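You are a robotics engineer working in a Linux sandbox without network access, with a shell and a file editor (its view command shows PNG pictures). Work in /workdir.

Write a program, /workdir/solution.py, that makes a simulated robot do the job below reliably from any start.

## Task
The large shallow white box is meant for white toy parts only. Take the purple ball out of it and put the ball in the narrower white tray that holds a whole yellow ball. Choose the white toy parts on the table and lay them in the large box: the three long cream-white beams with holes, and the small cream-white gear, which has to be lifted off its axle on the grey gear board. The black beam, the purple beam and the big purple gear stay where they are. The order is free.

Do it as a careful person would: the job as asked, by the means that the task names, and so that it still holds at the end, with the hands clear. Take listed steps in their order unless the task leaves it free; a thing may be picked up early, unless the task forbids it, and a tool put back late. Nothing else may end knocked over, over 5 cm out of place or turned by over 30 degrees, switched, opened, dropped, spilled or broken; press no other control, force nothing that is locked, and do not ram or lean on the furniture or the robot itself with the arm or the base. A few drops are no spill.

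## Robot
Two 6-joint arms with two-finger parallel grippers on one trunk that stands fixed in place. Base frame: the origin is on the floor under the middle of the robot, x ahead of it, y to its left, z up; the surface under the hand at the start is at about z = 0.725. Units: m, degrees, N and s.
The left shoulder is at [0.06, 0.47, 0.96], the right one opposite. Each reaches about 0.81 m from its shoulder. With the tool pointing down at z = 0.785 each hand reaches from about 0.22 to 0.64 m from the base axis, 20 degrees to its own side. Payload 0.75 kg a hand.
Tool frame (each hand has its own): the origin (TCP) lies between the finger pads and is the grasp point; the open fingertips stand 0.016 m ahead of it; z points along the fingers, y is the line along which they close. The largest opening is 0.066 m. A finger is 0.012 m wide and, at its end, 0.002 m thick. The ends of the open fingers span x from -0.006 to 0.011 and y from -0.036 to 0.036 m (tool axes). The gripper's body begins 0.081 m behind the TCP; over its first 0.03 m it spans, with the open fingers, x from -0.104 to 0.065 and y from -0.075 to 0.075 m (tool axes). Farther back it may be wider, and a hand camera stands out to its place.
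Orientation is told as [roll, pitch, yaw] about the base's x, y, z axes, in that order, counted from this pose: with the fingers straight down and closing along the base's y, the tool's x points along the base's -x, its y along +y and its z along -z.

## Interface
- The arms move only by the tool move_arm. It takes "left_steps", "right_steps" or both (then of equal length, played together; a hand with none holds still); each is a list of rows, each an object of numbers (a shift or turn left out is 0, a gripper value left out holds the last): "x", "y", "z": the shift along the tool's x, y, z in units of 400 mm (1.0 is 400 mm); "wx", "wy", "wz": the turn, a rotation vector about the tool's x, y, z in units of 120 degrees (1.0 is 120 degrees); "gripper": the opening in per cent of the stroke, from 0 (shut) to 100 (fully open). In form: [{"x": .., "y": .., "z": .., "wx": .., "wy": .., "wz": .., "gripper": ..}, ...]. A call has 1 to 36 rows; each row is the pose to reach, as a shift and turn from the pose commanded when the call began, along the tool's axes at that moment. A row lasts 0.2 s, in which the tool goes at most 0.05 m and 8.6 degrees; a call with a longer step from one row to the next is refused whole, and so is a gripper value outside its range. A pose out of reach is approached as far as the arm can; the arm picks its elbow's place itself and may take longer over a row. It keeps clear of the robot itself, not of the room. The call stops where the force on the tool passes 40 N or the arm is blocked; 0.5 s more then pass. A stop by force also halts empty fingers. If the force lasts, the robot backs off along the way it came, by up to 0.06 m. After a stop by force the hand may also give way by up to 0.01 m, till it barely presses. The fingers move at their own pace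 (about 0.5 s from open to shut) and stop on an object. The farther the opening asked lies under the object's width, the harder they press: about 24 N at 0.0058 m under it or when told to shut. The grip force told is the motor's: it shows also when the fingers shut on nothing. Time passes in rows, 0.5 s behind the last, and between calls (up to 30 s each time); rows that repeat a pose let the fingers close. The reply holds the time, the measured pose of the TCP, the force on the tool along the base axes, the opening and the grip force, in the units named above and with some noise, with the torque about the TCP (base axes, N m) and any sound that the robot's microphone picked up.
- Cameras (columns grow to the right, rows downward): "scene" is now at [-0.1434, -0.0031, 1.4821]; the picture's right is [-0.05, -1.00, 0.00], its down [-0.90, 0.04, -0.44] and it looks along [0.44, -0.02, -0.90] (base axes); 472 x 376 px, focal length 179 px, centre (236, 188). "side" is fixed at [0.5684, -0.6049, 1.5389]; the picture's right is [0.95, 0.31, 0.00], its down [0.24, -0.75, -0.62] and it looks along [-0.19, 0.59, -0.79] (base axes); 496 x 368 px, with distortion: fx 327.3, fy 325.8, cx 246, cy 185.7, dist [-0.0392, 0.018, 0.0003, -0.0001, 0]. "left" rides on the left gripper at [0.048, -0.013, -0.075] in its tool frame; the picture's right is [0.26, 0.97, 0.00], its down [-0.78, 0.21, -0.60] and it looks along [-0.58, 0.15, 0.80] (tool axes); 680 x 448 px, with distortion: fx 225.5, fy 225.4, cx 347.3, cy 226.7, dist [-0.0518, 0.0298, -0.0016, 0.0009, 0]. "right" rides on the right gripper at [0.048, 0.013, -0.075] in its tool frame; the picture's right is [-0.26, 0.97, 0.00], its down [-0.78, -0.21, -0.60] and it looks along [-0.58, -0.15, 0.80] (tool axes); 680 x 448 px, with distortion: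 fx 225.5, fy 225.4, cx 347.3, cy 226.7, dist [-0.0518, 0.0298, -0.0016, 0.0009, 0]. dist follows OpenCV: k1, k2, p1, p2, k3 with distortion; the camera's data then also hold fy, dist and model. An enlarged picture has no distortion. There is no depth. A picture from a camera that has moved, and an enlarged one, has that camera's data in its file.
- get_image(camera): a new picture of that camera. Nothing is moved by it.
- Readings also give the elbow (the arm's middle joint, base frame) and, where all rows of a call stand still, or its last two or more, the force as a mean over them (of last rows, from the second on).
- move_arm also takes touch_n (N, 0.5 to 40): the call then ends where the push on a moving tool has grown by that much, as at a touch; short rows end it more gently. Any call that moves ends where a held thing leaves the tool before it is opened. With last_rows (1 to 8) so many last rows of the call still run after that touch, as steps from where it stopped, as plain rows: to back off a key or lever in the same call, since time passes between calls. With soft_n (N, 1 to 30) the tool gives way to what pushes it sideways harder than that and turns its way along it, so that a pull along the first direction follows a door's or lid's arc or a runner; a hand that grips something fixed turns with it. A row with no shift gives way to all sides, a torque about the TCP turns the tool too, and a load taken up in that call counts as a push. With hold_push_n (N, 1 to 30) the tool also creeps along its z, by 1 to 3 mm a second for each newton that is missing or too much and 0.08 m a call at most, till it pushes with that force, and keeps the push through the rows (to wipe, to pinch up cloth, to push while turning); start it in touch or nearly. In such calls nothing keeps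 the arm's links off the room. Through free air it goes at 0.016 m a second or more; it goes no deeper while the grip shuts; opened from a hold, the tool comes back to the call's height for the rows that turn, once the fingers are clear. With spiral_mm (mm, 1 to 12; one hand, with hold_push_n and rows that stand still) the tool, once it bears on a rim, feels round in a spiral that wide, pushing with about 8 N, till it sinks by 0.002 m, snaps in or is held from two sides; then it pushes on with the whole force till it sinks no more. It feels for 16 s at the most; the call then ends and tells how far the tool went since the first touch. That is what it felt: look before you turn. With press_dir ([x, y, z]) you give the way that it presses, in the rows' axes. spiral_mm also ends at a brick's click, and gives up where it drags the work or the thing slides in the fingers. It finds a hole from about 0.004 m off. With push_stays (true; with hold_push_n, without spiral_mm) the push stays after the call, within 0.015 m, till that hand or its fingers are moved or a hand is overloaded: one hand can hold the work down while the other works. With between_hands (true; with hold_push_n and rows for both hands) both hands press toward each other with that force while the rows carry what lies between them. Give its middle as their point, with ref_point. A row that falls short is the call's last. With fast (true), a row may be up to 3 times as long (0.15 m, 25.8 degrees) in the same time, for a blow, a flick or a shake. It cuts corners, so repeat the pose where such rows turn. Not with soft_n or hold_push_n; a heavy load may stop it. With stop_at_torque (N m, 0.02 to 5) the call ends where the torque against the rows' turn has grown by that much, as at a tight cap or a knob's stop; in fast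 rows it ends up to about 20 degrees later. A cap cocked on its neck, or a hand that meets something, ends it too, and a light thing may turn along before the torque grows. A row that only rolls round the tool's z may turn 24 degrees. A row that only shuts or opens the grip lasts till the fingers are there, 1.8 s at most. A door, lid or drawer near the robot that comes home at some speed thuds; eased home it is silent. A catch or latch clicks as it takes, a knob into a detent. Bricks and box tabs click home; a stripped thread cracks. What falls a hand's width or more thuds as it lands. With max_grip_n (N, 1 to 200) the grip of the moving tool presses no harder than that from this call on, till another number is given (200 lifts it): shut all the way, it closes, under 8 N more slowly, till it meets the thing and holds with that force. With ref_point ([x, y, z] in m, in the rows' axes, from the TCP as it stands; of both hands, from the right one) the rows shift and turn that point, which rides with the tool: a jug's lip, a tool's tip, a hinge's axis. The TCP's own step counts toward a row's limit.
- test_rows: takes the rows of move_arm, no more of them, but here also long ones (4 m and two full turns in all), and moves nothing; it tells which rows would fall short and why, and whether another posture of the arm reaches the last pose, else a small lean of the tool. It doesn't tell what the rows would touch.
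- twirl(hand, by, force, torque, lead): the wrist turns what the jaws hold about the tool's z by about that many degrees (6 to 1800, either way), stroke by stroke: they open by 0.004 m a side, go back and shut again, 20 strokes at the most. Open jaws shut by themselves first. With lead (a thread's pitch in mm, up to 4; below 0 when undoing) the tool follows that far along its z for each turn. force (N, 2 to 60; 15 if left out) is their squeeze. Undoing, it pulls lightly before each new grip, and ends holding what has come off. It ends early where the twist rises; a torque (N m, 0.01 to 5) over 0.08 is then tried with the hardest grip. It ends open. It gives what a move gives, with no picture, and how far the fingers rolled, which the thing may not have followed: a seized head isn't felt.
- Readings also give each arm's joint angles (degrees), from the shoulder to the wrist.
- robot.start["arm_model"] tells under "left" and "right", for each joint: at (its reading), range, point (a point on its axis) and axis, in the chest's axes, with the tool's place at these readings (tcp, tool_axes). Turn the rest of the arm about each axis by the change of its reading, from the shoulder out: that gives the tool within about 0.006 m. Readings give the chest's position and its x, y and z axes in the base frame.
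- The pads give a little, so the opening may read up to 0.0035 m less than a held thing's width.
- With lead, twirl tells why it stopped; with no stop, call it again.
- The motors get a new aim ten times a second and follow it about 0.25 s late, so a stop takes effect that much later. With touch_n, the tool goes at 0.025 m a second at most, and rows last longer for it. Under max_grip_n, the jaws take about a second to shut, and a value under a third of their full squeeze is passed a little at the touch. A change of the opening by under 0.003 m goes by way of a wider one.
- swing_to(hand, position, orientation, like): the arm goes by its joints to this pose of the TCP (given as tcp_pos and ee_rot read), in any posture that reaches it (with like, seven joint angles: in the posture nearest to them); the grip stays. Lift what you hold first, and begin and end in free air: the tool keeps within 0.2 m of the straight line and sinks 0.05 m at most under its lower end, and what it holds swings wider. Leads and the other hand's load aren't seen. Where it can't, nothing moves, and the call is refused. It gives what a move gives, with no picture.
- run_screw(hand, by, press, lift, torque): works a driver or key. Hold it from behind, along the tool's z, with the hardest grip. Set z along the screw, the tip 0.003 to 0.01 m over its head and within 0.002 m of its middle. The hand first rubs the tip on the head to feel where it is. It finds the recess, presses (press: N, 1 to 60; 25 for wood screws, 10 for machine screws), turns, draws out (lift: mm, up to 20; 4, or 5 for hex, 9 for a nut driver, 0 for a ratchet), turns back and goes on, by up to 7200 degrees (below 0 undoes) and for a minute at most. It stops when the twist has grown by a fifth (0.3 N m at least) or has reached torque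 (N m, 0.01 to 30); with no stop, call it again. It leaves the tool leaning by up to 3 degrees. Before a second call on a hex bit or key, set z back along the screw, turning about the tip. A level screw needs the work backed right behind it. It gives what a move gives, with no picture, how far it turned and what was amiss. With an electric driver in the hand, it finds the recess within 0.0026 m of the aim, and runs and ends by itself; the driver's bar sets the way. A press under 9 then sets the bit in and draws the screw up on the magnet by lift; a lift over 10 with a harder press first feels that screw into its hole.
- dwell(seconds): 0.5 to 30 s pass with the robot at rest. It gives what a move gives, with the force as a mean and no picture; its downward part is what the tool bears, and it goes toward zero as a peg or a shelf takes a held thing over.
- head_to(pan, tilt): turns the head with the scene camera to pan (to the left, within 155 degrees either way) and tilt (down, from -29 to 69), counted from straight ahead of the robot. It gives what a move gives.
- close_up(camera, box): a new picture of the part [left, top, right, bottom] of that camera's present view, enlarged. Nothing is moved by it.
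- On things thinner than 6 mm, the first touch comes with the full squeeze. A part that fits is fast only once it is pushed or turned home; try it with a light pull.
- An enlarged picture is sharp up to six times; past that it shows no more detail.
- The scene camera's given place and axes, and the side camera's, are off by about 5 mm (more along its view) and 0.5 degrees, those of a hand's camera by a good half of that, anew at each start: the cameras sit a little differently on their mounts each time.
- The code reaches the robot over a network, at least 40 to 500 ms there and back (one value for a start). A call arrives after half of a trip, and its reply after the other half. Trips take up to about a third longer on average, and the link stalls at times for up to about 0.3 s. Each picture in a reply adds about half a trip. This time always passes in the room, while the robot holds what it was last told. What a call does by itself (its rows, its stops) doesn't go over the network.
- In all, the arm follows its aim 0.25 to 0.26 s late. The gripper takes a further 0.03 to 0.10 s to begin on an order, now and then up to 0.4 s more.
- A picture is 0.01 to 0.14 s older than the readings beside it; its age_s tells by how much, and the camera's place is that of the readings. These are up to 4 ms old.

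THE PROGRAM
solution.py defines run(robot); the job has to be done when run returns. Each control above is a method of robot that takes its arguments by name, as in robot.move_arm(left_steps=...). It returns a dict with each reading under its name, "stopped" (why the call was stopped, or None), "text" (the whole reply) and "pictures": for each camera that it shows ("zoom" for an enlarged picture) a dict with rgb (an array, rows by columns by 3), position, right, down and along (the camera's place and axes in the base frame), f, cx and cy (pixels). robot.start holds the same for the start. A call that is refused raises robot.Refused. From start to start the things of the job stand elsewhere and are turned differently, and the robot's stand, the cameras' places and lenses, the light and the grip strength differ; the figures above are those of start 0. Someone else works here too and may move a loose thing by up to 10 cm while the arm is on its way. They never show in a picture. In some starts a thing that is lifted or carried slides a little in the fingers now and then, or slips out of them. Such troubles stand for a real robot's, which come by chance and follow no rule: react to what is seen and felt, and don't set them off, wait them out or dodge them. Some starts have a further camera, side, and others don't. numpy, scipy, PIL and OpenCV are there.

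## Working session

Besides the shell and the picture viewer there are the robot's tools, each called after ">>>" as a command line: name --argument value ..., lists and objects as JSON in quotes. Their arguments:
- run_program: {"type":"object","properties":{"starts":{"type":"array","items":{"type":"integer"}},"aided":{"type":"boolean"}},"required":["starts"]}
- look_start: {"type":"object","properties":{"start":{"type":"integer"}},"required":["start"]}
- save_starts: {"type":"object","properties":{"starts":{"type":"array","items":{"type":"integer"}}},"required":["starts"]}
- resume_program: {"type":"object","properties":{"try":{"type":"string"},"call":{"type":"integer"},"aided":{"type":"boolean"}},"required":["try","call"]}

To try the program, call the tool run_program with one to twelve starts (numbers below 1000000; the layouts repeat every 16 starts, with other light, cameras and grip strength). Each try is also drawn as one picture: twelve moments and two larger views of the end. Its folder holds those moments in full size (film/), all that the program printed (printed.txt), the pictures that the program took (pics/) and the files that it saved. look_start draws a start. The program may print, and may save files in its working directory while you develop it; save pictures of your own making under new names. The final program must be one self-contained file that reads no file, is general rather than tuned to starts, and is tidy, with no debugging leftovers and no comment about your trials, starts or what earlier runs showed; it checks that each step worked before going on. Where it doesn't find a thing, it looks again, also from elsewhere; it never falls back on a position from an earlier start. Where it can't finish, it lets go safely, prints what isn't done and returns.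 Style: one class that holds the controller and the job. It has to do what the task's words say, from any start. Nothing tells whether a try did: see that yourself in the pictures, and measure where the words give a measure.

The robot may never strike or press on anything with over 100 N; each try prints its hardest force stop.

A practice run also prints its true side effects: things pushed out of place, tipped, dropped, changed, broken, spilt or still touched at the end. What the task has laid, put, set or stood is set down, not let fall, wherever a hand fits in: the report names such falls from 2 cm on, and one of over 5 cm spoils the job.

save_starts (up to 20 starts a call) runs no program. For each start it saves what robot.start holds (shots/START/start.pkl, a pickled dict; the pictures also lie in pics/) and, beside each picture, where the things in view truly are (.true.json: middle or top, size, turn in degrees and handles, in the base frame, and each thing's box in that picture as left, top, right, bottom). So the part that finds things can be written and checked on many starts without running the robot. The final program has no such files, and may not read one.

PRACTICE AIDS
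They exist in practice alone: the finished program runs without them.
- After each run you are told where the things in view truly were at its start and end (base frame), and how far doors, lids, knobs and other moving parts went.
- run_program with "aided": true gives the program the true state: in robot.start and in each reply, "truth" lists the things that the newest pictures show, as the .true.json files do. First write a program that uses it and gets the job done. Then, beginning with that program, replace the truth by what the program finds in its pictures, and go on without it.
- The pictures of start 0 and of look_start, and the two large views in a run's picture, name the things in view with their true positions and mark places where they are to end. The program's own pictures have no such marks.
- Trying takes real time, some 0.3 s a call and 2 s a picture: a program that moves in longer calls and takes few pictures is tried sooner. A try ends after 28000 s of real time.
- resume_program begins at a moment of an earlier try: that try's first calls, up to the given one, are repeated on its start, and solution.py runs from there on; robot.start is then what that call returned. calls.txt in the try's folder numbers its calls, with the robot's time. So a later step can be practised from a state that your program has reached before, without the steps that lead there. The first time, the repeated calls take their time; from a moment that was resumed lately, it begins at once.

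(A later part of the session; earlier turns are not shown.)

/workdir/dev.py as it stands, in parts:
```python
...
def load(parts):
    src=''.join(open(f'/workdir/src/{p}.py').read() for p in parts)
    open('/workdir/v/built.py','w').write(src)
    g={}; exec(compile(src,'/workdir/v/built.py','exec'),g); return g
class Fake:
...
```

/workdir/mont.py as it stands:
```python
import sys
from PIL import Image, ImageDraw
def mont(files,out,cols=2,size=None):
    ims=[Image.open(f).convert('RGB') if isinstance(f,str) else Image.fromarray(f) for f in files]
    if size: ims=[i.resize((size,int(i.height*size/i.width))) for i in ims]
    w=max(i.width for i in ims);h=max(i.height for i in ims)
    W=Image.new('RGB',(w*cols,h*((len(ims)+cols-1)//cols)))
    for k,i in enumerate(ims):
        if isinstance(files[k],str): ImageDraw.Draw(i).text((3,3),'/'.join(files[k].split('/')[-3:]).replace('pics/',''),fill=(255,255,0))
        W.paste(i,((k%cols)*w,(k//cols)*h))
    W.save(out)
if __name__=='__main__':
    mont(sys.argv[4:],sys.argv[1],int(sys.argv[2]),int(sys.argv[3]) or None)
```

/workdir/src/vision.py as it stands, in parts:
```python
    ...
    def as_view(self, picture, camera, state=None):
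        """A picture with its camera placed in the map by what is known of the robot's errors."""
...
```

>>> run_program --starts '[16,20]' --aided true

```text
start 16: the program ran to its end; ended at 264 s after 189 calls; force stops 0; side effects: none; picture: runs/007_start16/film.png
truly, at the start (base frame, m): plastic ball middle [0.3, -0.07, 0.755], turned -90.0 degrees; white ball tray top [0.582, 0.204, 0.728], turned 57.0 degrees; long kit beam middle [0.261, -0.289, 0.729], turned -85.0 degrees; white empty parts tray top [0.3, -0.07, 0.728], turned -90.0 degrees; long kit beam middle [0.461, -0.331, 0.729], turned -105.0 degrees; long kit beam middle [0.38, -0.3, 0.729], turned -90.0 degrees; small gear middle [0.59, -0.105, 0.758], turned -90.0 degrees; long kit beam middle [0.29, -0.3, 0.729], turned -90.0 degrees; empty parts tray middle [0.3, -0.07, 0.74], turned -90.0 degrees; plastic ball middle [0.534, 0.16, 0.755], turned 59.0 degrees; big gear middle [0.59, -0.055, 0.758], turned -90.0 degrees; gear board middle [0.59, -0.08, 0.747], turned -90.0 degrees; ball tray middle [0.582, 0.204, 0.742], turned 57.0 degrees; sponge middle [0.73, -0.3, 0.741]
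truly, at the end (base frame, m): plastic ball middle [0.597, 0.225, 0.755], turned -43.0 degrees; white ball tray top [0.582, 0.204, 0.728], turned 57.0 degrees; long kit beam middle [0.363, -0.072, 0.733], turned -90.0 degrees; white empty parts tray top [0.3, -0.07, 0.728], turned -90.0 degrees; long kit beam middle [0.279, -0.053, 0.733], turned -90.0 degrees; long kit beam middle [0.322, -0.083, 0.733], turned -91.0 degrees; small gear middle [0.252, 0.008, 0.732], turned -16.0 degrees; printer front flap middle [0.52, 0.575, 0.935], turned to -0.0 degrees (shut 0.0, open 88.0); long kit beam middle [0.29, -0.3, 0.729], turned -90.0 degrees; print key middle [0.624, 0.427, 1.151], slid to -0.0 (shut 0.0, open 0.002); stop key middle [0.626, 0.394, 1.151], slid to -0.0 (shut 0.0, open 0.002); printer power switch middle [0.52, 0.391, 0.791], turned to 24.0 degrees (shut 0.0, open 24.0); funnel middle [0.32, 0.64, 0.787], turned -90.0 degrees
truly, parts that move: printer front flap turns from 0 (shut) to 88 (open) degrees: -0 at the start, -0 to -0 on the way, -0 at the end; print key slides from 0 (shut) to 2 (open) mm: -0 at the start, -0 to -0 on the way, -0 at the end; stop key slides from 0 (shut) to 2 (open) mm: -0 at the start, -0 to -0 on the way, -0 at the end; printer power switch turns from 0 (shut) to 24 (open) degrees: 24 at the start, 24 to 24 on the way, 24 at the end; printer paper drawer slides from 0 (shut) to 310 (open) mm: 0 at the start, 0 to 0 on the way, 0 at the end

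start 20: the program ran to its end; ended at 365 s after 255 calls; force stops 0; side effects: none; picture: runs/007_start20/film.png
truly, at the start (base frame, m): plastic ball middle [0.255, 0.156, 0.755], turned -45.0 degrees; white ball tray top [0.297, 0.479, 0.728], turned 3.0 degrees; long kit beam middle [0.385, -0.071, 0.729], turned -61.0 degrees; white empty parts tray top [0.255, 0.156, 0.728], turned -45.0 degrees; long kit beam middle [0.532, 0.176, 0.729], turned 18.0 degrees; long kit beam middle [0.474, 0.049, 0.729], turned -45.0 degrees; small gear middle [0.492, 0.343, 0.758], turned -45.0 degrees; long kit beam middle [0.41, -0.014, 0.729], turned -45.0 degrees; empty parts tray middle [0.255, 0.156, 0.74], turned -45.0 degrees; big gear middle [0.456, 0.379, 0.758], turned -45.0 degrees; plastic ball middle [0.234, 0.492, 0.755], turned 5.0 degrees; ball tray middle [0.297, 0.479, 0.742], turned 3.0 degrees; gear board middle [0.474, 0.361, 0.747], turned -45.0 degrees; long kit beam middle [0.523, 0.495, 0.729], turned -55.0 degrees
truly, at the end (base frame, m): plastic ball middle [0.311, 0.48, 0.755], turned -7.0 degrees; white ball tray top [0.297, 0.479, 0.728], turned 3.0 degrees; long kit beam middle [0.311, 0.104, 0.733], turned -136.0 degrees; white empty parts tray top [0.256, 0.15, 0.728], turned -45.0 degrees; long kit beam middle [0.265, 0.158, 0.733], turned -138.0 degrees; long kit beam middle [0.292, 0.131, 0.733], turned -138.0 degrees; small gear middle [0.235, 0.222, 0.732], turned -14.0 degrees; plastic ball middle [0.234, 0.492, 0.755], turned 5.0 degrees; ball tray middle [0.297, 0.479, 0.742], turned 3.0 degrees; big gear middle [0.457, 0.378, 0.758], turned -45.0 degrees; gear board middle [0.475, 0.36, 0.747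], turned -45.0 degrees; empty parts tray middle [0.256, 0.15, 0.74], turned -45.0 degrees
truly, parts that move: printer power switch turns from 0 (shut) to 24 (open) degrees: 24 at the start, 24 to 24 on the way, 24 at the end
Trying again: the fingers did not get the beam
Trying again: the fingers stood on something
Trying again: the fingers stood on something
```

```bash
cd /workdir && cut -c1-210 runs/007_start16/trace.txt | sed 's/  */ /g' | sed -n '1,75p'
```

```text
 4.3 go l [0.25 0.4 1.08] err [0.1 1.1 4.3] q [-19 -19 103 -1 95 0] w 0.0659 F [10.2, -5.1, 6.5]
 5.6 go l [0.25 0.4 1.08] err [ 0.4 -0.4 -3.2] q [-20 -18 103 0 96 0] w 0.0659 F [0.5, 1.1, 3.3]
 7.6 go r [ 0.25 -0.4 1.08] err [ 0.4 -1.9 2.3] q [ 20 -19 103 0 95 0] w 0.0659 F [1.6, -1.6, -9.6]
 8.8 go r [ 0.25 -0.4 1.08] err [ 0.2 2.1 -1.3] q [ 21 -18 103 0 96 1] w 0.0659 F [1.2, -1.4, 4.7]
 10.1 SURVEY pic 3 box(0.299,-0.073,89|0.85,1.00) tray(0.582,0.198,56|1.00,1.00) ball(0.300,-0.073,-0|0.99,1.00) yellow ball(0.537,0.155,-0|1.00,1.00) gear(0.589,-0.111,0|0.97,0.95) beam(0.261,-0.293,94|1.00,1
 10.1 PLAN ball tray 0.23 left [-0. 0. 0.028] pitch 13 roll 0 head -66
 16.9 send l open 0.066 w 0.0659 p [0.2493 0.3999 1.0751] F [-2.2, 1.5, 0.8] 
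 20.3 go l [ 0.273 -0.016 1.013] err [-2.8 1.2 1.9] q [-67 39 48 1 82 -1] w 0.0659 F [-9.4, 21.8, -8.7]
 21.5 go l [ 0.273 -0.016 1.013] err [ 0.9 -1. -1.2] q [-66 41 46 0 83 0] w 0.0659 F [-11.1, 23.3, -9.2]
 23.7 go l [ 0.283 -0.037 0.848] err [-1.4 0.1 3.8] q [-67 51 60 0 59 0] w 0.0659 F [2.9, -3.4, 6.5]
 24.9 go l [ 0.283 -0.037 0.848] err [ 2.5 -0.2 -1.1] q [-66 51 60 0 59 0] w 0.0659 F [-6.5, 15.2, 1.6]
 24.9 fit box [ 0.3145 -0.0713 0.7256] d [-7.3 2.8 0.6] 1.9 s 0.92 m 0.92 v 0.78 pic 7
 24.9 fit box [ 0.3042 -0.0761 0.7268] d [-10.3 -4.8 1.2] 0.0 s 0.92 m 1.0 v 0.78 pic 7
 24.9 fit box [ 0.2943 -0.0816 0.7257] d [-9.9 -5.4 -1.1] -0.1 s 0.92 m 0.87 v 1.3 pic 7
 24.9 CAL left twist [-2.2 4.2 0.4] shift [ 4.4 8.5 -0.7] mount [-5.2 0.6 -1.4]
 24.9 PLAN ball tray 0.19 left [-0. 0.001 0.028] pitch 16 roll 0 head -76
 27.2 send l open 0.066 w 0.0659 p [ 0.2901 -0.0289 0.846 ] F [-5.5, 12.7, 2.9] 
 28.7 go l [ 0.295 -0.051 0.833] err [-1.3 1.8 -1.7] q [-67 54 59 3 52 8] w 0.0659 F [-7.7, 18.2, 2.3]
 28.7 fit ball [ 0.3005 -0.0748 0.7288] d [-2.4 3.2 0.9] -0.0 s 1.0 m 1.0 v 1.0 pic 11
 30.1 send l open 0.066 w 0.0659 p [ 0.2932 -0.0501 0.8306] F [-7.0, 18.5, 2.8] 
 31.7 go l [ 0.3 -0.074 0.797] err [-0.7 -1.9 -0.2] q [-68 62 50 3 53 8] w 0.0659 F [-9.8, 25.0, 2.2]
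 31.7 fit ball [ 0.3012 -0.0736 0.7299] d [0.7 1.2 1. ] 0.0 s 0.99 m 0.99 v 1.0 pic 12
 33.2 go l [ 0.301 -0.073 0.79 ] err [ 1.2 -0.2 -1.2] q [-67 63 51 2 51 9] w 0.0659 F [-2.5, 2.6, 3.7]
 35.0 go l [ 0.301 -0.073 0.758] err [ 0.4 -0.1 1.8] q [-67 66 51 3 48 8] w 0.0659 F [3.1, -4.9, 5.3]
 36.4 send l open 0.0 w 0.0488 p [ 0.3013 -0.073 0.7589] F [-5.5, 13.9, 7.0] 
 36.4 PUT
 38.4 go l [ 0.301 -0.073 0.784] err [ 0.2 0.9 -1.2] q [-67 63 51 3 50 8] w 0.0488 F [8.3, -20.7, -8.3]
 40.0 go l [ 0.301 -0.072 0.83 ] err [ 0.2 0.6 -0.5] q [-67 59 50 2 56 9] w 0.0485 F [-1.9, 2.6, -8.9]
 44.7 go l [0.602 0.228 0.83 ] err [0.3 2. 2.7] q [-26 60 46 4 63 1] w 0.0481 F [-23.6, 11.7, 0.0]
 46.1 go l [0.602 0.228 0.803] err [-1. 0.5 0.6] q [-26 62 47 4 59 0] w 0.0477 F [5.6, -2.2, 5.2]
 48.5 go l [0.602 0.228 0.771] err [ 1.9 -1.9 -0.7] q [-26 67 46 4 57 0] w 0.0477 F [-22.3, 11.9, 3.2]
 49.6 send l None w 0.0477 p [0.6039 0.2258 0.7696] F [-0.5, 0.0, -0.9] stopped in row 3 (left hand): the force on the tool changed by as much as was asked; the commanded pose now lies on the row's line, as
 50.5 send l None w 0.0477 p [0.6038 0.2255 0.7696] F [8.4, -3.7, 0.4] stopped in row 1 (left hand): the force on the tool changed by as much as was asked; the commanded pose now lies on the row's line, as 
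 52.5 touch above 3.7 err [ 3.6 -3. 3.7] [5.7, -3.3, 5.8]
 53.9 send l open 0.064 w 0.0636 p [0.6049 0.2266 0.7574] F [-3.9, 1.3, 4.2] 
 55.7 go l [0.602 0.228 0.796] err [1.2 0.2 1.5] q [-26 63 48 4 58 1] w 0.0636 F [11.7, -5.1, -7.8]
 57.3 go l [0.591 0.234 0.865] err [ 0.1 -2.9 -3.4] q [-26 56 48 4 66 1] w 0.0636 F [-2.0, 1.6, -8.6]
 58.5 send l open 0.066 w 0.0636 p [0.591 0.2311 0.8625] F [0.0, 0.7, -9.1] 
 58.5 LAID ball [0.602 0.228 0.728] 0 pic 16
 62.9 go l [0.254 0.408 1.079] err [-0.2 -0.4 3.8] q [-20 -19 102 0 96 0] w 0.0636 F [11.2, -6.6, 5.6]
 64.2 go l [0.254 0.408 1.079] err [ 0.5 0.8 -3. ] q [-20 -18 103 0 96 0] w 0.0636 F [-0.4, -1.6, 7.2]
 64.2 SURVEY pic 17 box(0.299,-0.073,89|0.85,1.00) tray(0.582,0.198,56|1.00,1.00) ball(0.599,0.219,-0|0.97,1.00) yellow ball(0.537,0.155,0|1.00,1.00) gear(0.589,-0.111,-0|0.97,0.96) beam(0.261,-0.293,94|1.00,1
 64.2 PLAN beam box 4.57 right [0.001 0.012 0.017] pitch 15 roll 7 head 94
 70.0 send r open 0.066 w 0.0659 p [ 0.2493 -0.3982 1.0755] F [0.2, -0.1, -1.1] 
 73.1 go r [ 0.291 -0.086 1.02 ] err [ 0.2 -1.8 5.2] q [59 29 62 0 89 0] w 0.0659 F [-9.6, -16.6, -6.9]
 74.2 go r [ 0.291 -0.086 1.02 ] err [-0.2 2.1 0.2] q [59 29 62 0 88 0] w 0.0659 F [2.4, 1.3, 7.0]
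 76.6 go r [ 0.288 -0.091 0.853] err [-0.2 1.5 1.1] q [59 37 83 0 60 0] w 0.0659 F [1.3, 3.8, 6.1]
 76.6 fit box [ 0.3049 -0.0771 0.7242] d [-4.9 3.1 -0.8] 2.3 s 0.89 m 1.0 v 0.79 pic 21
 76.6 fit box [ 0.305 -0.0707 0.7228] d [ 0.1 6.3 -1.4] 0.0 s 0.89 m 1.0 v 0.78 pic 21
 76.6 fit box [ 0.3046 -0.0712 0.7227] d [-0.3 -0.5 -0.1] -0.0 s 0.89 m 1.0 v 1.3 pic 21
 76.6 CAL right twist [ 1.3 0.1 -2.4] shift [-5.9 -1.9 2.3] mount [-2.9 -1.4 0.3]
 76.6 PLAN beam box 3.51 right [0. 0.014 0.017] pitch 5 roll 7 head 94
 79.4 send r open 0.066 w 0.0659 p [ 0.2822 -0.0916 0.8549] F [0.0, 1.3, 6.7] 
 83.4 go r [ 0.273 -0.305 0.819] err [ 1.3 -0.3 0.9] q [ 32 19 122 9 44 -71] w 0.0659 F [12.8, 8.3, -5.8]
 83.4 fit beam [ 0.2533 -0.2895 0.7263] d [ 1.5 -5.1 1.3] 0.7 s 0.97 m 0.98 v 1.0 pic 25
 85.0 send r open 0.026 w 0.0259 p [ 0.274 -0.3063 0.8202] F [11.1, 8.3, -7.1] 
 86.8 go r [ 0.254 -0.275 0.763] err [-0.1 -0.8 0.7] q [ 40 30 122 12 33 -69] w 0.0259 F [-7.3, -7.7, 6.7]
 86.8 fit beam [ 0.255 -0.2957 0.7275] d [ 1.7 -6.2 1.2] 0.0 s 1.0 m 0.99 v 0.63 pic 26
 88.3 go r [ 0.255 -0.282 0.76 ] err [ 0.6 0.2 -0.3] q [ 38 31 123 13 31 -71] w 0.0259 F [4.4, 4.4, 6.6]
 90.0 send r None w 0.0259 p [ 0.2533 -0.2828 0.7489] F [0.8, 1.7, -6.6] stopped in row 5 (right hand): the force on the tool changed by as much as was asked; the commanded pose now lies on the row's line,
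 90.0 touch above 4.4 err [-2. -1.2 4.4] [0.8, 1.7, -6.6]
 91.4 send r open 0.0 w 0.0081 p [ 0.2535 -0.2836 0.7489] F [1.5, 1.1, -1.2] 
 91.4 PUT
 94.8 go r [ 0.253 -0.284 0.774] err [-1.4 -1.2 -0.2] q [ 38 27 124 12 34 -70] w 0.0081 F [-7.5, -7.3, 5.9]
 96.1 go r [ 0.252 -0.285 0.79 ] err [1.2 0.6 1. ] q [ 38 24 123 11 37 -69] w 0.0081 F [-0.5, -0.4, -11.9]
 99.6 go r [ 0.359 -0.068 0.79 ] err [-3.2 -2.4 -6.2] q [ 50 56 65 9 62 -46] w 0.0081 F [-13.6, -16.6, 3.4]
 100.8 go r [ 0.359 -0.068 0.787] err [0.1 0.7 0.8] q [ 50 56 64 8 63 -46] w 0.0081 F [-1.8, -3.0, -8.6]
 103.1 go r [ 0.359 -0.068 0.76 ] err [1.8 1.3 0.4] q [ 50 59 64 9 59 -47] w 0.0081 F [1.0, 5.7, 5.0]
 104.3 send r None w 0.0081 p [ 0.3601 -0.0674 0.7582] F [-2.4, -2.2, -1.0] stopped in row 3 (right hand): the force on the tool changed by as much as was asked; the commanded pose now lies on the row's lin
 106.1 send r None w 0.0081 p [ 0.3602 -0.0672 0.754 ] F [-0.2, 1.5, -3.3] stopped in row 6 (right hand): the force on the tool changed by as much as was asked; the commanded pose now lies on the row's line
 107.2 send r None w 0.0081 p [ 0.3602 -0.067 0.7535] F [10.0, 11.4, -1.0] stopped in row 2 (right hand): the force on the tool changed by as much as was asked; the commanded pose now lies on the row's lin
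 107.2 touch above 8.5 err [1.6 1.1 8.5] [10.0, 11.4, -1.0]
 109.5 send r open 0.020999999999999998 w 0.0215 p [ 0.3603 -0.0672 0.7535] F [-2.1, -2.8, -0.4] 
 112.3 go r [ 0.359 -0.068 0.785] err [-1. -1.7 -0.6] q [ 50 56 65 9 62 -46] w 0.0215 F [-3.0, -4.4, 3.1]
 113.9 go r [ 0.369 -0.096 0.852] err [ 1.4 0.1 -1.6] q [ 47 47 67 8 68 -48] w 0.0215 F [14.1, 16.1, -4.8]
```

```bash
cd /workdir && grep -v " go " runs/007_start20/trace.txt | cut -c1-190 | sed 's/  */ /g' | grep -v "send . open 0.066" | sed -n '14,110p'
```

```text
 46.9 send l open 0.064 w 0.0638 p [0.3189 0.4778 0.7511] F [-2.7, 0.0, -0.1] 
 51.6 LAID ball [0.319 0.478 0.728] 0 pic 16
 54.3 SURVEY pic 17 box(0.259,0.153,135|0.79,1.00) tray(0.301,0.477,4|0.88,1.00) ball(0.315,0.479,0|0.99,1.00) yellow ball(0.235,0.489,-0|0.84,1.00) gear(0.497,0.342,0|0.97,0.97) beam(0.540
 54.3 PLAN beam box 0.59 left [-0.015 -0.005 0.016] pitch 5 roll 0 head 18
 63.9 fit beam [0.5481 0.176 0.7262] d [ 1.4 -1.1 1.2] 0.9 s 0.99 m 0.95 v 1.0 pic 20
 65.4 send l open 0.026 w 0.0258 p [0.498 0.1627 0.8206] F [-19.4, 13.0, 0.3] 
 68.4 fit beam [0.5439 0.1784 0.725 ] d [-4.2 2.5 -1.2] 0.4 s 1.0 m 0.94 v 0.9 pic 21
 70.9 send l None w 0.0258 p [0.5282 0.1724 0.758 ] F [5.3, -3.7, -0.5] stopped in row 1 (left hand): the force on the tool changed by as much as was asked; the commanded pose now lies o
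 72.4 send l None w 0.0258 p [0.5291 0.1733 0.7531] F [15.8, -9.3, -2.7] stopped in row 5 (left hand): the force on the tool changed by as much as was asked; the commanded pose now lies 
 73.5 send l None w 0.0258 p [0.5287 0.1736 0.7529] F [-9.0, 5.3, 0.6] stopped in row 2 (left hand): the force on the tool changed by as much as was asked; the commanded pose now lies on
 73.5 touch above 11.5 err [-0.1 0.5 11.5] [-9.0, 5.3, 0.6]
 74.8 send l open 0.0 w 0.0 p [0.5281 0.1738 0.7536] F [-8.3, 5.9, 0.8] 
 74.8 TROUBLE the fingers did not get the beam pic 21
 76.2 send l open 0.015 w 0.015 p [0.5284 0.1737 0.7539] F [-11.0, 5.7, 1.1] 
 83.3 SURVEY pic 22 box(0.260,0.153,135|0.79,1.00) tray(0.301,0.477,4|0.88,1.00) ball(0.315,0.479,0|0.99,1.00) yellow ball(0.235,0.489,0|0.84,1.00) gear(0.497,0.342,0|0.97,0.97) beam(0.393,
 83.3 PLAN beam box 1.03 right [ 0.002 -0.004 0.017] pitch 20 roll 0 head 118
 97.7 fit box [0.2694 0.1448 0.7248] d [-7.1 -1.7 -0.2] -2.7 s 0.78 m 0.71 v 0.68 pic 26
 97.7 fit box [0.2614 0.158 0.7218] d [-8. 13.2 -3. ] 0.0 s 0.78 m 0.95 v 0.71 pic 26
 97.7 fit box [0.2559 0.1595 0.7195] d [-5.5 1.6 -2.3] 0.1 s 0.78 m 0.95 v 0.99 pic 26
 97.7 CAL right twist [ 3.5 4.4 -2.9] shift [ 3.6 -6.1 5.5] mount [-2.7 -0.5 -2. ]
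 97.7 PLAN beam box 1.53 right [ 0.002 -0.004 0.017] pitch 25 roll 0 head 118
 106.0 fit beam [ 0.3741 -0.0682 0.7269] d [ 3.6 -6.3 1.9] 0.8 s 0.99 m 0.94 v 1.0 pic 30
 107.7 send r open 0.026 w 0.026 p [ 0.4221 -0.1217 0.807 ] F [-0.4, -0.2, 3.0] 
 109.5 fit beam [ 0.3846 -0.0783 0.7282] d [ 10.5 -10.1 1.4] -0.1 s 0.99 m 0.99 v 0.57 pic 31
 112.5 send r None w 0.026 p [ 0.3881 -0.0829 0.7535] F [0.7, 1.5, -3.8] stopped in row 5 (right hand): the force on the tool changed by as much as was asked; the commanded pose now lies
 114.3 send r None w 0.026 p [ 0.3876 -0.0829 0.7495] F [-4.7, -3.3, -2.6] stopped in row 6 (right hand): the force on the tool changed by as much as was asked; the commanded pose now li
 114.3 touch above 4.7 err [ 0.4 -0.2 4.7] [-4.7, -3.3, -2.6]
 115.7 send r open 0.0 w 0.0081 p [ 0.3877 -0.0831 0.7495] F [9.1, 8.2, -0.1] 
 115.7 PUT
 132.7 send r None w 0.0081 p [0.312 0.0985 0.7569] F [1.0, 0.5, -1.0] stopped in row 5 (right hand): the force on the tool changed by as much as was asked; the commanded pose now lies o
 133.9 send r None w 0.0081 p [0.3118 0.0982 0.7569] F [-1.1, -3.1, -0.6] stopped in row 4 (right hand): the force on the tool changed by as much as was asked; the commanded pose now lies
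 135.0 send r None w 0.0081 p [0.3117 0.0981 0.7569] F [-0.3, -1.8, -0.4] stopped in row 2 (right hand): the force on the tool changed by as much as was asked; the commanded pose now lies
 135.0 touch above 12.3 err [-0.2 3.6 12.3] [-0.3, -1.8, -0.4]
 136.3 send r open 0.020999999999999998 w 0.0211 p [0.3114 0.0962 0.7563] F [-0.4, -1.8, -1.1] 
 141.2 LAID beam [0.315 0.098 0.728] 405 pic 35
 146.7 SURVEY pic 36 box(0.259,0.153,135|0.79,1.00) tray(0.300,0.477,4|0.88,1.00) ball(0.315,0.479,0|0.99,1.00) yellow ball(0.235,0.489,-0|0.84,1.00) gear(0.497,0.342,0|0.97,0.96) beam(0.482
 146.7 PLAN beam box 1.01 left [-0.012 0.012 0.017] pitch 10 roll 0 head -45
 156.7 fit beam [0.4902 0.0425 0.7268] d [-5. 2.7 1.8] -0.6 s 0.98 m 0.92 v 1.0 pic 39
 158.2 send l open 0.026 w 0.026 p [0.448 0.0814 0.8172] F [-0.2, -0.9, 3.1] 
 162.2 fit beam [0.4836 0.0457 0.7278] d [-6.6 3.2 1. ] -0.2 s 0.99 m 1.0 v 0.88 pic 40
 165.0 send l None w 0.026 p [0.4685 0.0585 0.7582] F [-13.5, 11.1, 0.6] stopped in row 1 (left hand): the force on the tool changed by as much as was asked; the commanded pose now lies o
 166.5 send l None w 0.026 p [0.4697 0.0581 0.7584] F [4.0, -2.7, -1.6] stopped in row 4 (left hand): the force on the tool changed by as much as was asked; the commanded pose now lies on
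 167.8 send l None w 0.026 p [0.4684 0.0576 0.7588] F [-7.5, 6.2, -1.3] stopped in row 4 (left hand): the force on the tool changed by as much as was asked; the commanded pose now lies on
 167.8 touch above 14.4 err [-2.8 0.1 14.4] [-7.5, 6.2, -1.3]
 167.8 TROUBLE the fingers stood on something pic 40
 169.2 send l open 0.040999999999999995 w 0.041 p [0.4685 0.0565 0.7574] F [12.4, -9.9, -0.9] 
 176.1 SURVEY pic 41 box(0.260,0.153,135|0.79,1.00) tray(0.301,0.477,4|0.88,1.00) ball(0.315,0.479,0|0.99,1.00) yellow ball(0.235,0.489,-0|0.84,1.00) gear(0.497,0.342,0|0.97,0.96) beam(0.482
 176.1 PLAN beam box 1.01 left [-0.012 0.012 0.017] pitch 10 roll 0 head -45
 185.8 fit beam [0.4905 0.0421 0.7263] d [-4.9 4.4 1.3] -0.5 s 0.99 m 0.92 v 1.0 pic 44
 187.3 send l open 0.026 w 0.026 p [0.4459 0.0819 0.8168] F [-7.3, 7.3, 3.2] 
 189.1 fit beam [0.4849 0.0439 0.7273] d [-5.5 1.8 1.1] -0.2 s 0.99 m 0.94 v 0.92 pic 45
 195.0 send l None w 0.026 p [0.4739 0.0552 0.7617] F [-14.1, 12.1, -0.6] stopped in row 1 (left hand): the force on the tool changed by as much as was asked; the commanded pose now lies 
 196.3 send l None w 0.026 p [0.4752 0.054 0.7617] F [4.7, -4.8, -1.0] stopped in row 4 (left hand): the force on the tool changed by as much as was asked; the commanded pose now lies on
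 199.2 send l None w 0.026 p [0.4735 0.0563 0.7453] F [1.9, -2.2, -0.6] stopped in row 8 (left hand): the force on the tool changed by as much as was asked; the commanded pose now lies on
 199.2 touch above 1.3 err [0.9 0.6 1.3] [1.9, -2.2, -0.6]
 200.5 send l open 0.0 w 0.0083 p [0.4726 0.057 0.7455] F [-4.0, 3.1, -0.4] 
 200.5 PUT
 218.1 send l None w 0.0083 p [0.3022 0.134 0.755 ] F [-0.1, -0.7, -2.6] stopped in row 4 (left hand): the force on the tool changed by as much as was asked; the commanded pose now lies 
 219.2 send l None w 0.0083 p [0.3019 0.1357 0.754 ] F [1.3, 0.7, 1.3] stopped in row 3 (left hand): the force on the tool changed by as much as was asked; the commanded pose now lies on 
 220.8 send l None w 0.0083 p [0.3026 0.1352 0.7526] F [-3.5, 3.3, -1.9] stopped in row 5 (left hand): the force on the tool changed by as much as was asked; the commanded pose now lies o
 220.8 touch above 7.9 err [ 0.6 -0.2 7.9] [-3.5, 3.3, -1.9]
 222.2 send l open 0.020999999999999998 w 0.0213 p [0.3025 0.1351 0.7527] F [-0.8, 0.7, -2.0] 
 228.1 LAID beam [0.29 0.123 0.728] 405 pic 49
 234.6 SURVEY pic 50 box(0.260,0.154,135|0.79,1.00) tray(0.300,0.477,4|0.88,1.00) ball(0.315,0.478,0|0.99,1.00) yellow ball(0.235,0.489,0|0.84,1.00) gear(0.497,0.342,-0|0.97,0.96) beam(0.540
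 234.6 PLAN beam box 1.66 left [-0.003 -0.001 0.017] pitch 15 roll 0 head 18
 246.4 fit beam [0.5395 0.1788 0.7251] d [-5.2 -2.3 0.1] -0.6 s 0.99 m 0.98 v 1.0 pic 53
 247.9 send l open 0.026 w 0.026 p [0.4995 0.1593 0.8132] F [-0.2, 0.3, 3.8] 
 249.7 fit beam [0.5423 0.1806 0.7239] d [ 2.8 1.8 -1.2] 0.5 s 1.0 m 0.94 v 0.79 pic 54
 252.1 send l None w 0.026 p [0.5405 0.1794 0.754 ] F [12.7, -7.6, -1.4] stopped in row 3 (left hand): the force on the tool changed by as much as was asked; the commanded pose now lies o
 253.4 send l None w 0.026 p [0.5407 0.179 0.7539] F [-1.2, 0.1, -0.5] stopped in row 4 (left hand): the force on the tool changed by as much as was asked; the commanded pose now lies on
 254.8 send l None w 0.026 p [0.5407 0.1787 0.7537] F [-7.3, 3.5, 0.5] stopped in row 4 (left hand): the force on the tool changed by as much as was asked; the commanded pose now lies on 
 254.8 touch above 13.0 err [ 1.3 -0.8 13. ] [-7.3, 3.5, 0.5]
 254.8 TROUBLE the fingers stood on something pic 54
 256.2 send l open 0.040999999999999995 w 0.041 p [0.5412 0.1793 0.7543] F [-11.6, 7.2, 1.1] 
 263.1 SURVEY pic 55 box(0.260,0.154,135|0.79,1.00) tray(0.300,0.477,4|0.88,1.00) ball(0.315,0.478,0|0.99,1.00) yellow ball(0.235,0.489,-0|0.84,1.00) gear(0.497,0.342,0|0.97,0.97) beam(0.540
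 263.1 PLAN beam box 1.66 left [-0.003 -0.001 0.017] pitch 15 roll 0 head 18
 274.9 fit beam [0.54 0.1786 0.7253] d [-4.8 -2.5 0.3] -0.6 s 0.99 m 0.98 v 1.0 pic 58
 276.4 send l open 0.026 w 0.026 p [0.5006 0.1603 0.8186] F [11.1, -8.6, -4.5] 
 279.4 fit beam [0.5423 0.1807 0.7239] d [ 2.3 2.1 -1.5] 0.4 s 1.0 m 1.0 v 0.79 pic 59
 282.1 send l None w 0.026 p [0.5402 0.1811 0.7542] F [9.2, -4.9, -0.1] stopped in row 3 (left hand): the force on the tool changed by as much as was asked; the commanded pose now lies on
 284.1 touch above 3.2 err [ 2.7 -0.5 3.2] [2.0, -0.4, 4.1]
 285.4 send l open 0.0 w 0.0083 p [0.542 0.1793 0.7432] F [-10.8, 8.1, 5.2] 
 285.4 PUT
 301.0 send l None w 0.0083 p [0.2661 0.1532 0.7569] F [-2.0, 2.1, -2.6] stopped in row 3 (left hand): the force on the tool changed by as much as was asked; the commanded pose now lies o
 302.6 send l None w 0.0083 p [0.2676 0.1507 0.7569] F [2.0, -2.7, -0.9] stopped in row 5 (left hand): the force on the tool changed by as much as was asked; the commanded pose now lies o
 304.2 send l None w 0.0083 p [0.2672 0.1509 0.7553] F [-2.9, 2.1, -0.3] stopped in row 5 (left hand): the force on the tool changed by as much as was asked; the commanded pose now lies o
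 304.2 touch above 10.5 err [ 0.4 0.2 10.5] [-2.9, 2.1, -0.3]
 305.5 send l open 0.020999999999999998 w 0.0213 p [0.2677 0.152 0.755 ] F [0.7, 1.5, -1.5] 
 310.3 LAID beam [0.265 0.148 0.728] 225 pic 63
 316.9 SURVEY pic 64 box(0.260,0.154,135|0.79,1.00) tray(0.300,0.477,4|0.88,1.00) ball(0.315,0.479,0|0.99,1.00) yellow ball(0.235,0.489,0|0.84,1.00) gear(0.497,0.342,0|0.97,0.96) big gear(0.
 316.9 PLAN gear box 3.54 left [ 0.003 -0.001 0.011] pitch -20 roll 0 head -16
 327.6 fit gear [0.5047 0.3329 0.7525] d [-1.1 -0.5 -2.5] 0.0 s 0.99 m 1.0 v 1.0 pic 67
 328.9 send l open 0.06 w 0.06 p [0.5279 0.3321 0.8486] F [28.5, -7.0, -2.4] 
 331.8 fit gear [0.4982 0.3351 0.753 ] d [-6.5 2.3 0.5] -0.0 s 0.97 m 1.0 v 1.0 pic 68
 339.5 send l open 0.0 w 0.0429 p [0.5016 0.3346 0.762 ] F [1.2, -0.8, 5.0] 
 339.5 PUT
 350.6 send l None w 0.0429 p [0.2506 0.2175 0.7494] F [1.2, -1.8, -2.8] stopped in row 4 (left hand): the force on the tool changed by as much as was asked; the commanded pose now lies o
```

```bash
cd /workdir && grep -n "CAL left" -B4 runs/007_start20/trace.txt | cut -c1-170 | sed 's/  */ /g'; sed -n '/339.5 PUT/,$p' runs/007_start20/trace.txt | cut -c1-150 | sed 's/  */ /g' | head -18
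cat >> dev.py <<'E'
def restore(G,e):
    S=G['Sorter'](Fake()); S.twist,S.shift,S.mount,S.head_shift=e['cal']; S.twist=dict(S.twist); S.state=e['state']; S.box=e['box']; S.tray=e['tray']; S.laid=list(e['laid'])
    return S,S.as_view(e['pic'],e['camera'])
def logof(r): return pickle.load(open(f'/workdir/runs/{r}/log.pkl','rb'))
E
python3 - <<'E'
from dev import *
ims=[]
for r in ('007_start16','007_start20'):
    L=logof(r)
    ims+=[e['pic']['rgb'] for e in L if e['tag']=='laid'][-2:]+[L[-3]['pic']['rgb']]
L=logof('007_start20'); ims+=[e['pic']['rgb'] for e in L if e['tag']=='cal' and e['camera']=='left']+[e['pic']['rgb'] for e in L if e['tag']=='put'][-3:-2]
mont(ims,'v/a.png',3,560)
E
```

```text
9- 20.8 go l [0.249 0.171 0.853] err [1.2 0.1 2.6] q [-58 23 105 0 52 0] w 0.066 F [1.8, -2.5, 6.8]
10- 20.8 fit box [0.2184 0.1378 0.725 ] d [-4.1 3.3 0. ] -4.7 s 0.72 m 0.76 v 0.41 pic 7
11- 20.8 fit box [0.2428 0.1511 0.7269] d [24.4 13.3 1.8] 0.0 s 0.72 m 1.0 v 0.38 pic 7
12- 20.8 fit box [0.2571 0.1562 0.7282] d [14.3 5.1 1.4] -0.0 s 0.72 m 0.85 v 0.65 pic 7
13: 20.8 CAL left twist [ 3.8 -8. -2. ] shift [ 2.4 -2.7 -3.2] mount [-0.1 2.9 1.1]
 339.5 PUT
 341.5 go l [0.502 0.335 0.787] err [ 1.5 -0.1 1.1] q [-14 64 50 -5 92 2] w 0.0429 F [0.0, 0.2, -8.0]
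 342.8 go l [0.503 0.334 0.8 ] err [-0.1 0.2 -0. ] q [-14 63 50 -5 93 2] w 0.0429 F [-2.3, 0.6, -7.5]
 346.2 go l [0.248 0.22 0.8 ] err [ 0.9 -1.4 1.9] q [-38 33 110 -29 57 -36] w 0.0429 F [11.3, -8.2, -7.5]
 347.3 go l [0.248 0.22 0.781] err [-1.1 0.6 -0.9] q [-38 36 110 -31 54 -34] w 0.0429 F [2.2, -1.7, 5.4]
 349.2 go l [0.248 0.22 0.754] err [ 1.3 -1.2 -1.4] q [-38 41 109 -32 51 -32] w 0.0429 F [-6.6, 7.4, 7.0]
 350.6 send l None w 0.0429 p [0.2506 0.2175 0.7494] F [1.2, -1.8, -2.8] stopped in row 4 (left hand): the force on the tool changed by as much as 
 352.0 send l None w 0.0429 p [0.2502 0.2178 0.7494] F [-2.3, 0.9, -0.7] stopped in row 4 (left hand): the force on the tool changed by as much as 
 353.4 send l None w 0.0429 p [0.2504 0.2178 0.7492] F [-2.9, 1.2, -0.1] stopped in row 4 (left hand): the force on the tool changed by as much as 
 353.4 touch above 10.7 err [ 2.4 -2.2 10.7] [-2.9, 1.2, -0.1]
 354.7 send l open 0.055999999999999994 w 0.0559 p [0.2494 0.2181 0.7496] F [-3.7, 2.1, 0.4] 
 356.3 go l [0.248 0.22 0.779] err [-1.3 0.9 4.9] q [-38 35 110 -30 55 -34] w 0.0559 F [8.4, -6.8, -9.1]
 357.9 go l [0.277 0.229 0.843] err [-1.5 0.8 0.6] q [-34 29 105 -25 66 -39] w 0.0559 F [-2.6, 0.7, -9.0]
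 359.0 send l open 0.066 w 0.0659 p [0.2768 0.2298 0.8445] F [-3.2, 0.1, -8.8] 
 359.0 LAID gear [0.245 0.219 0.728] 0 pic 72
 360.3 go l [0.277 0.23 0.87 ] err [ 1. 0.9 -1.1] q [-34 26 103 -25 70 -40] w 0.0659 F [-2.3, 0.9, -9.3]
 363.0 go l [0.252 0.397 1.077] err [-1.6 -2.7 1.6] q [-21 -18 102 0 96 -2] w 0.0659 F [0.5, -1.0, -8.4]
 364.2 go l [0.252 0.397 1.077] err [ 0.7 -0.9 0.9] q [-21 -18 102 0 96 0] w 0.0659 F [5.1, -3.9, 7.9]
```

View /workdir/v/a.png

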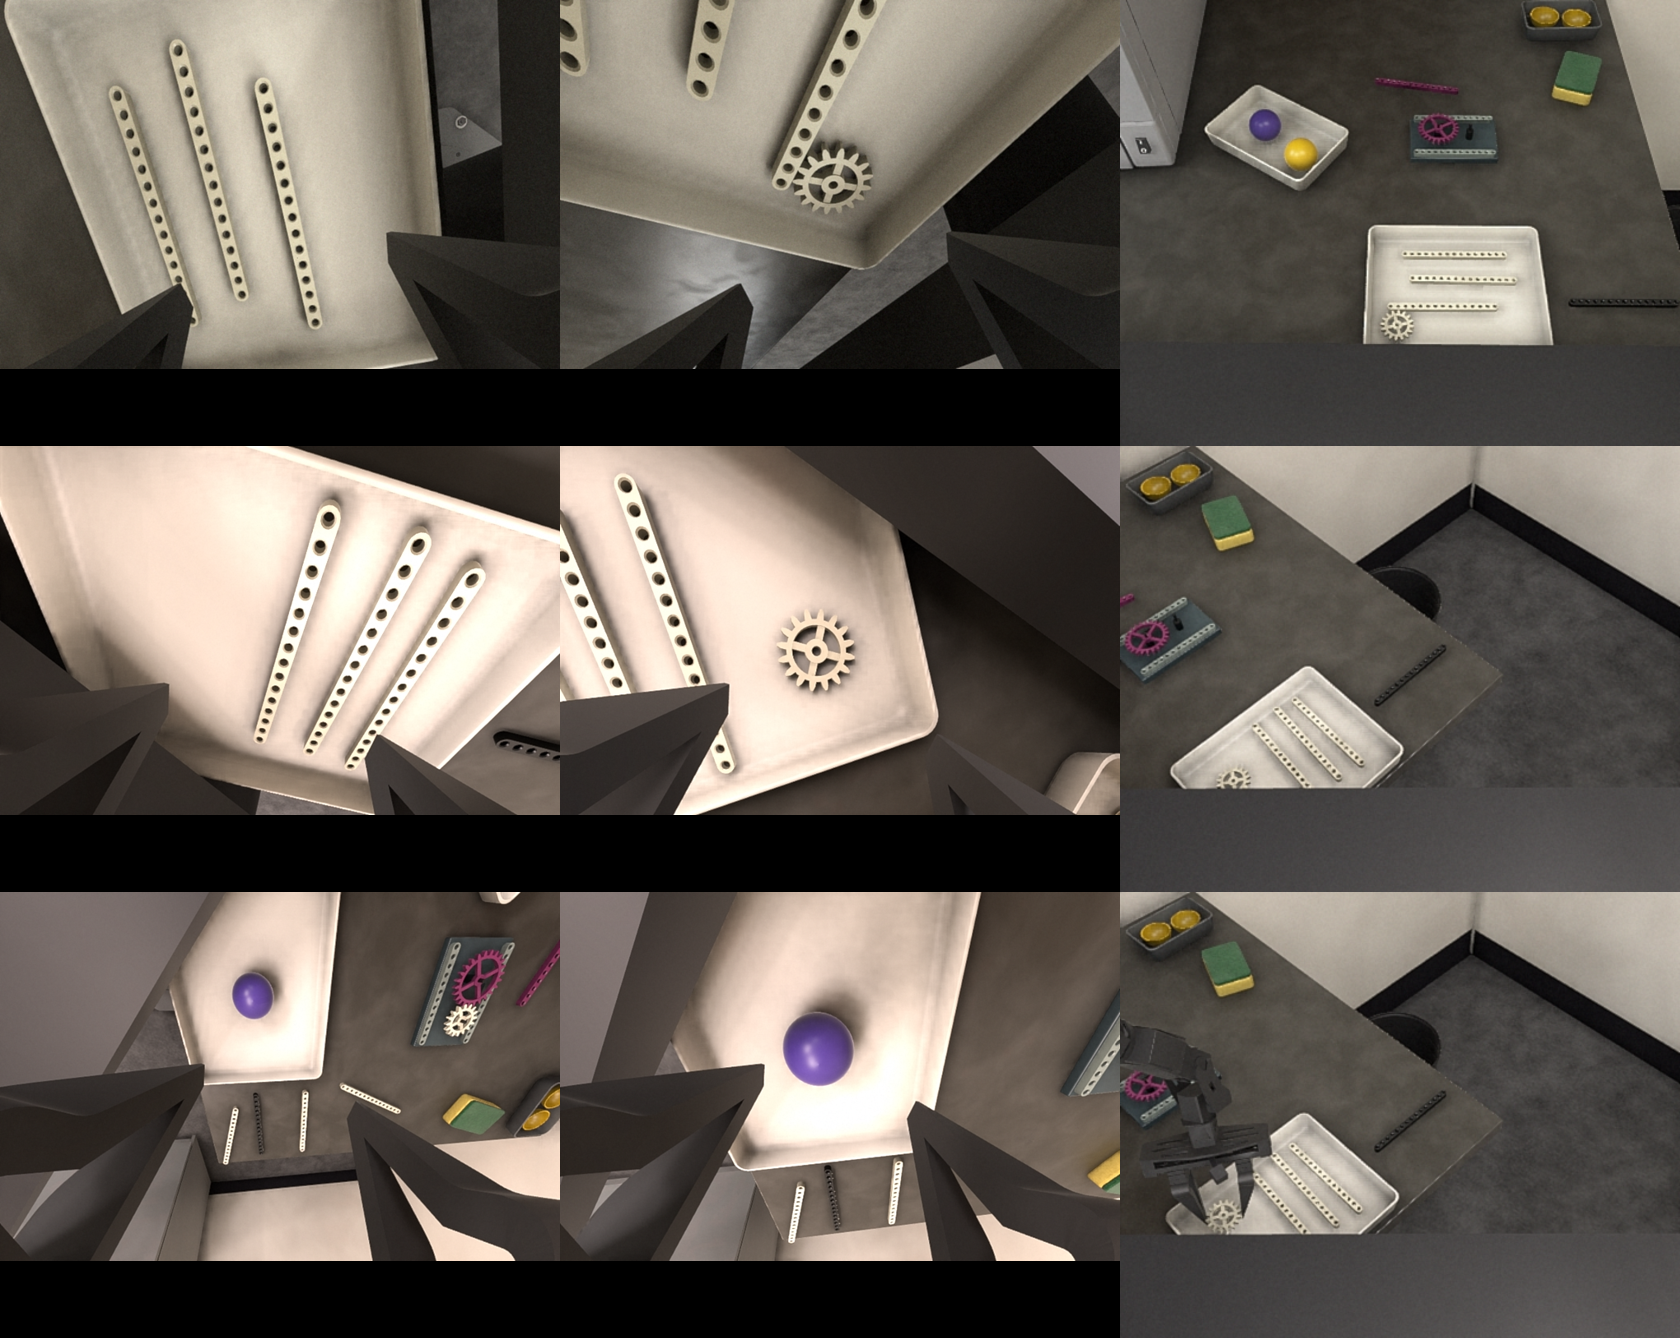

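```bash
cd /workdir && python3 - <<'E'
from dev import *
np.set_printoptions(precision=3)
L=logof('007_start20'); last=None
for k,e in enumerate(L):
    t=[(t.get('centre') or t.get('top'))[:2]+[t['yaw']] for t in e['truth'] if 'parts tray' in t['name']]
    if t and t[0]!=last: print(k,e['tag'],e['camera'],e['state']['time'],t[0]); last=t[0]
    if k>66: print('   ',k,e['tag'],t[:1],[(t['centre'],t['tilt']) for t in e['truth'] if t['name']=='small gear'])
E
tail -2 runs/007_start20/trace.txt | cut -c1-200
```

```text
0  scene 8.1 [0.255, 0.156, -45.0]
    67 take [[0.255, 0.156, -45.0]] [([0.492, 0.343, 0.758], 0)]
    68 take [[0.255, 0.156, -45.0]] [([0.492, 0.343, 0.758], 0)]
    69 put [[0.255, 0.156, -45.0]] [([0.232, 0.226, 0.77], 1)]
    70 put [[0.255, 0.156, -45.0]] [([0.232, 0.227, 0.769], 1)]
    71 put [[0.255, 0.156, -45.0]] [([0.232, 0.227, 0.769], 1)]
72 laid left 359.0 [0.256, 0.15, -45.0]
    72 laid [[0.256, 0.15, -45.0]] [([0.235, 0.222, 0.732], 0)]
    73 survey [[0.256, 0.15, -45.0]] [([0.235, 0.222, 0.732], 0)]
    74 survey [[0.256, 0.15, -45.0]] [([0.235, 0.222, 0.732], 0)]
    75 survey [[0.256, 0.15, -45.0]] [([0.235, 0.222, 0.732], 0)]
 364.2   go l [0.252 0.397 1.077] err [ 0.7 -0.9  0.9] q [-21 -18 102   0  96   0] w 0.0659 F [5.1, -3.9, 7.9]
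 364.2 SURVEY pic 73 box(0.261,0.148,135|0.79,1.00) tray(0.301,0.477,4|0.88,1.00) ball(0.315,0.479,0|0.99,1.00) yellow ball(0.235,0.489,0|0.84,1.00) big gear(0.462,0.377,0|0.96,0.92) beam(0.315,0.098,
```

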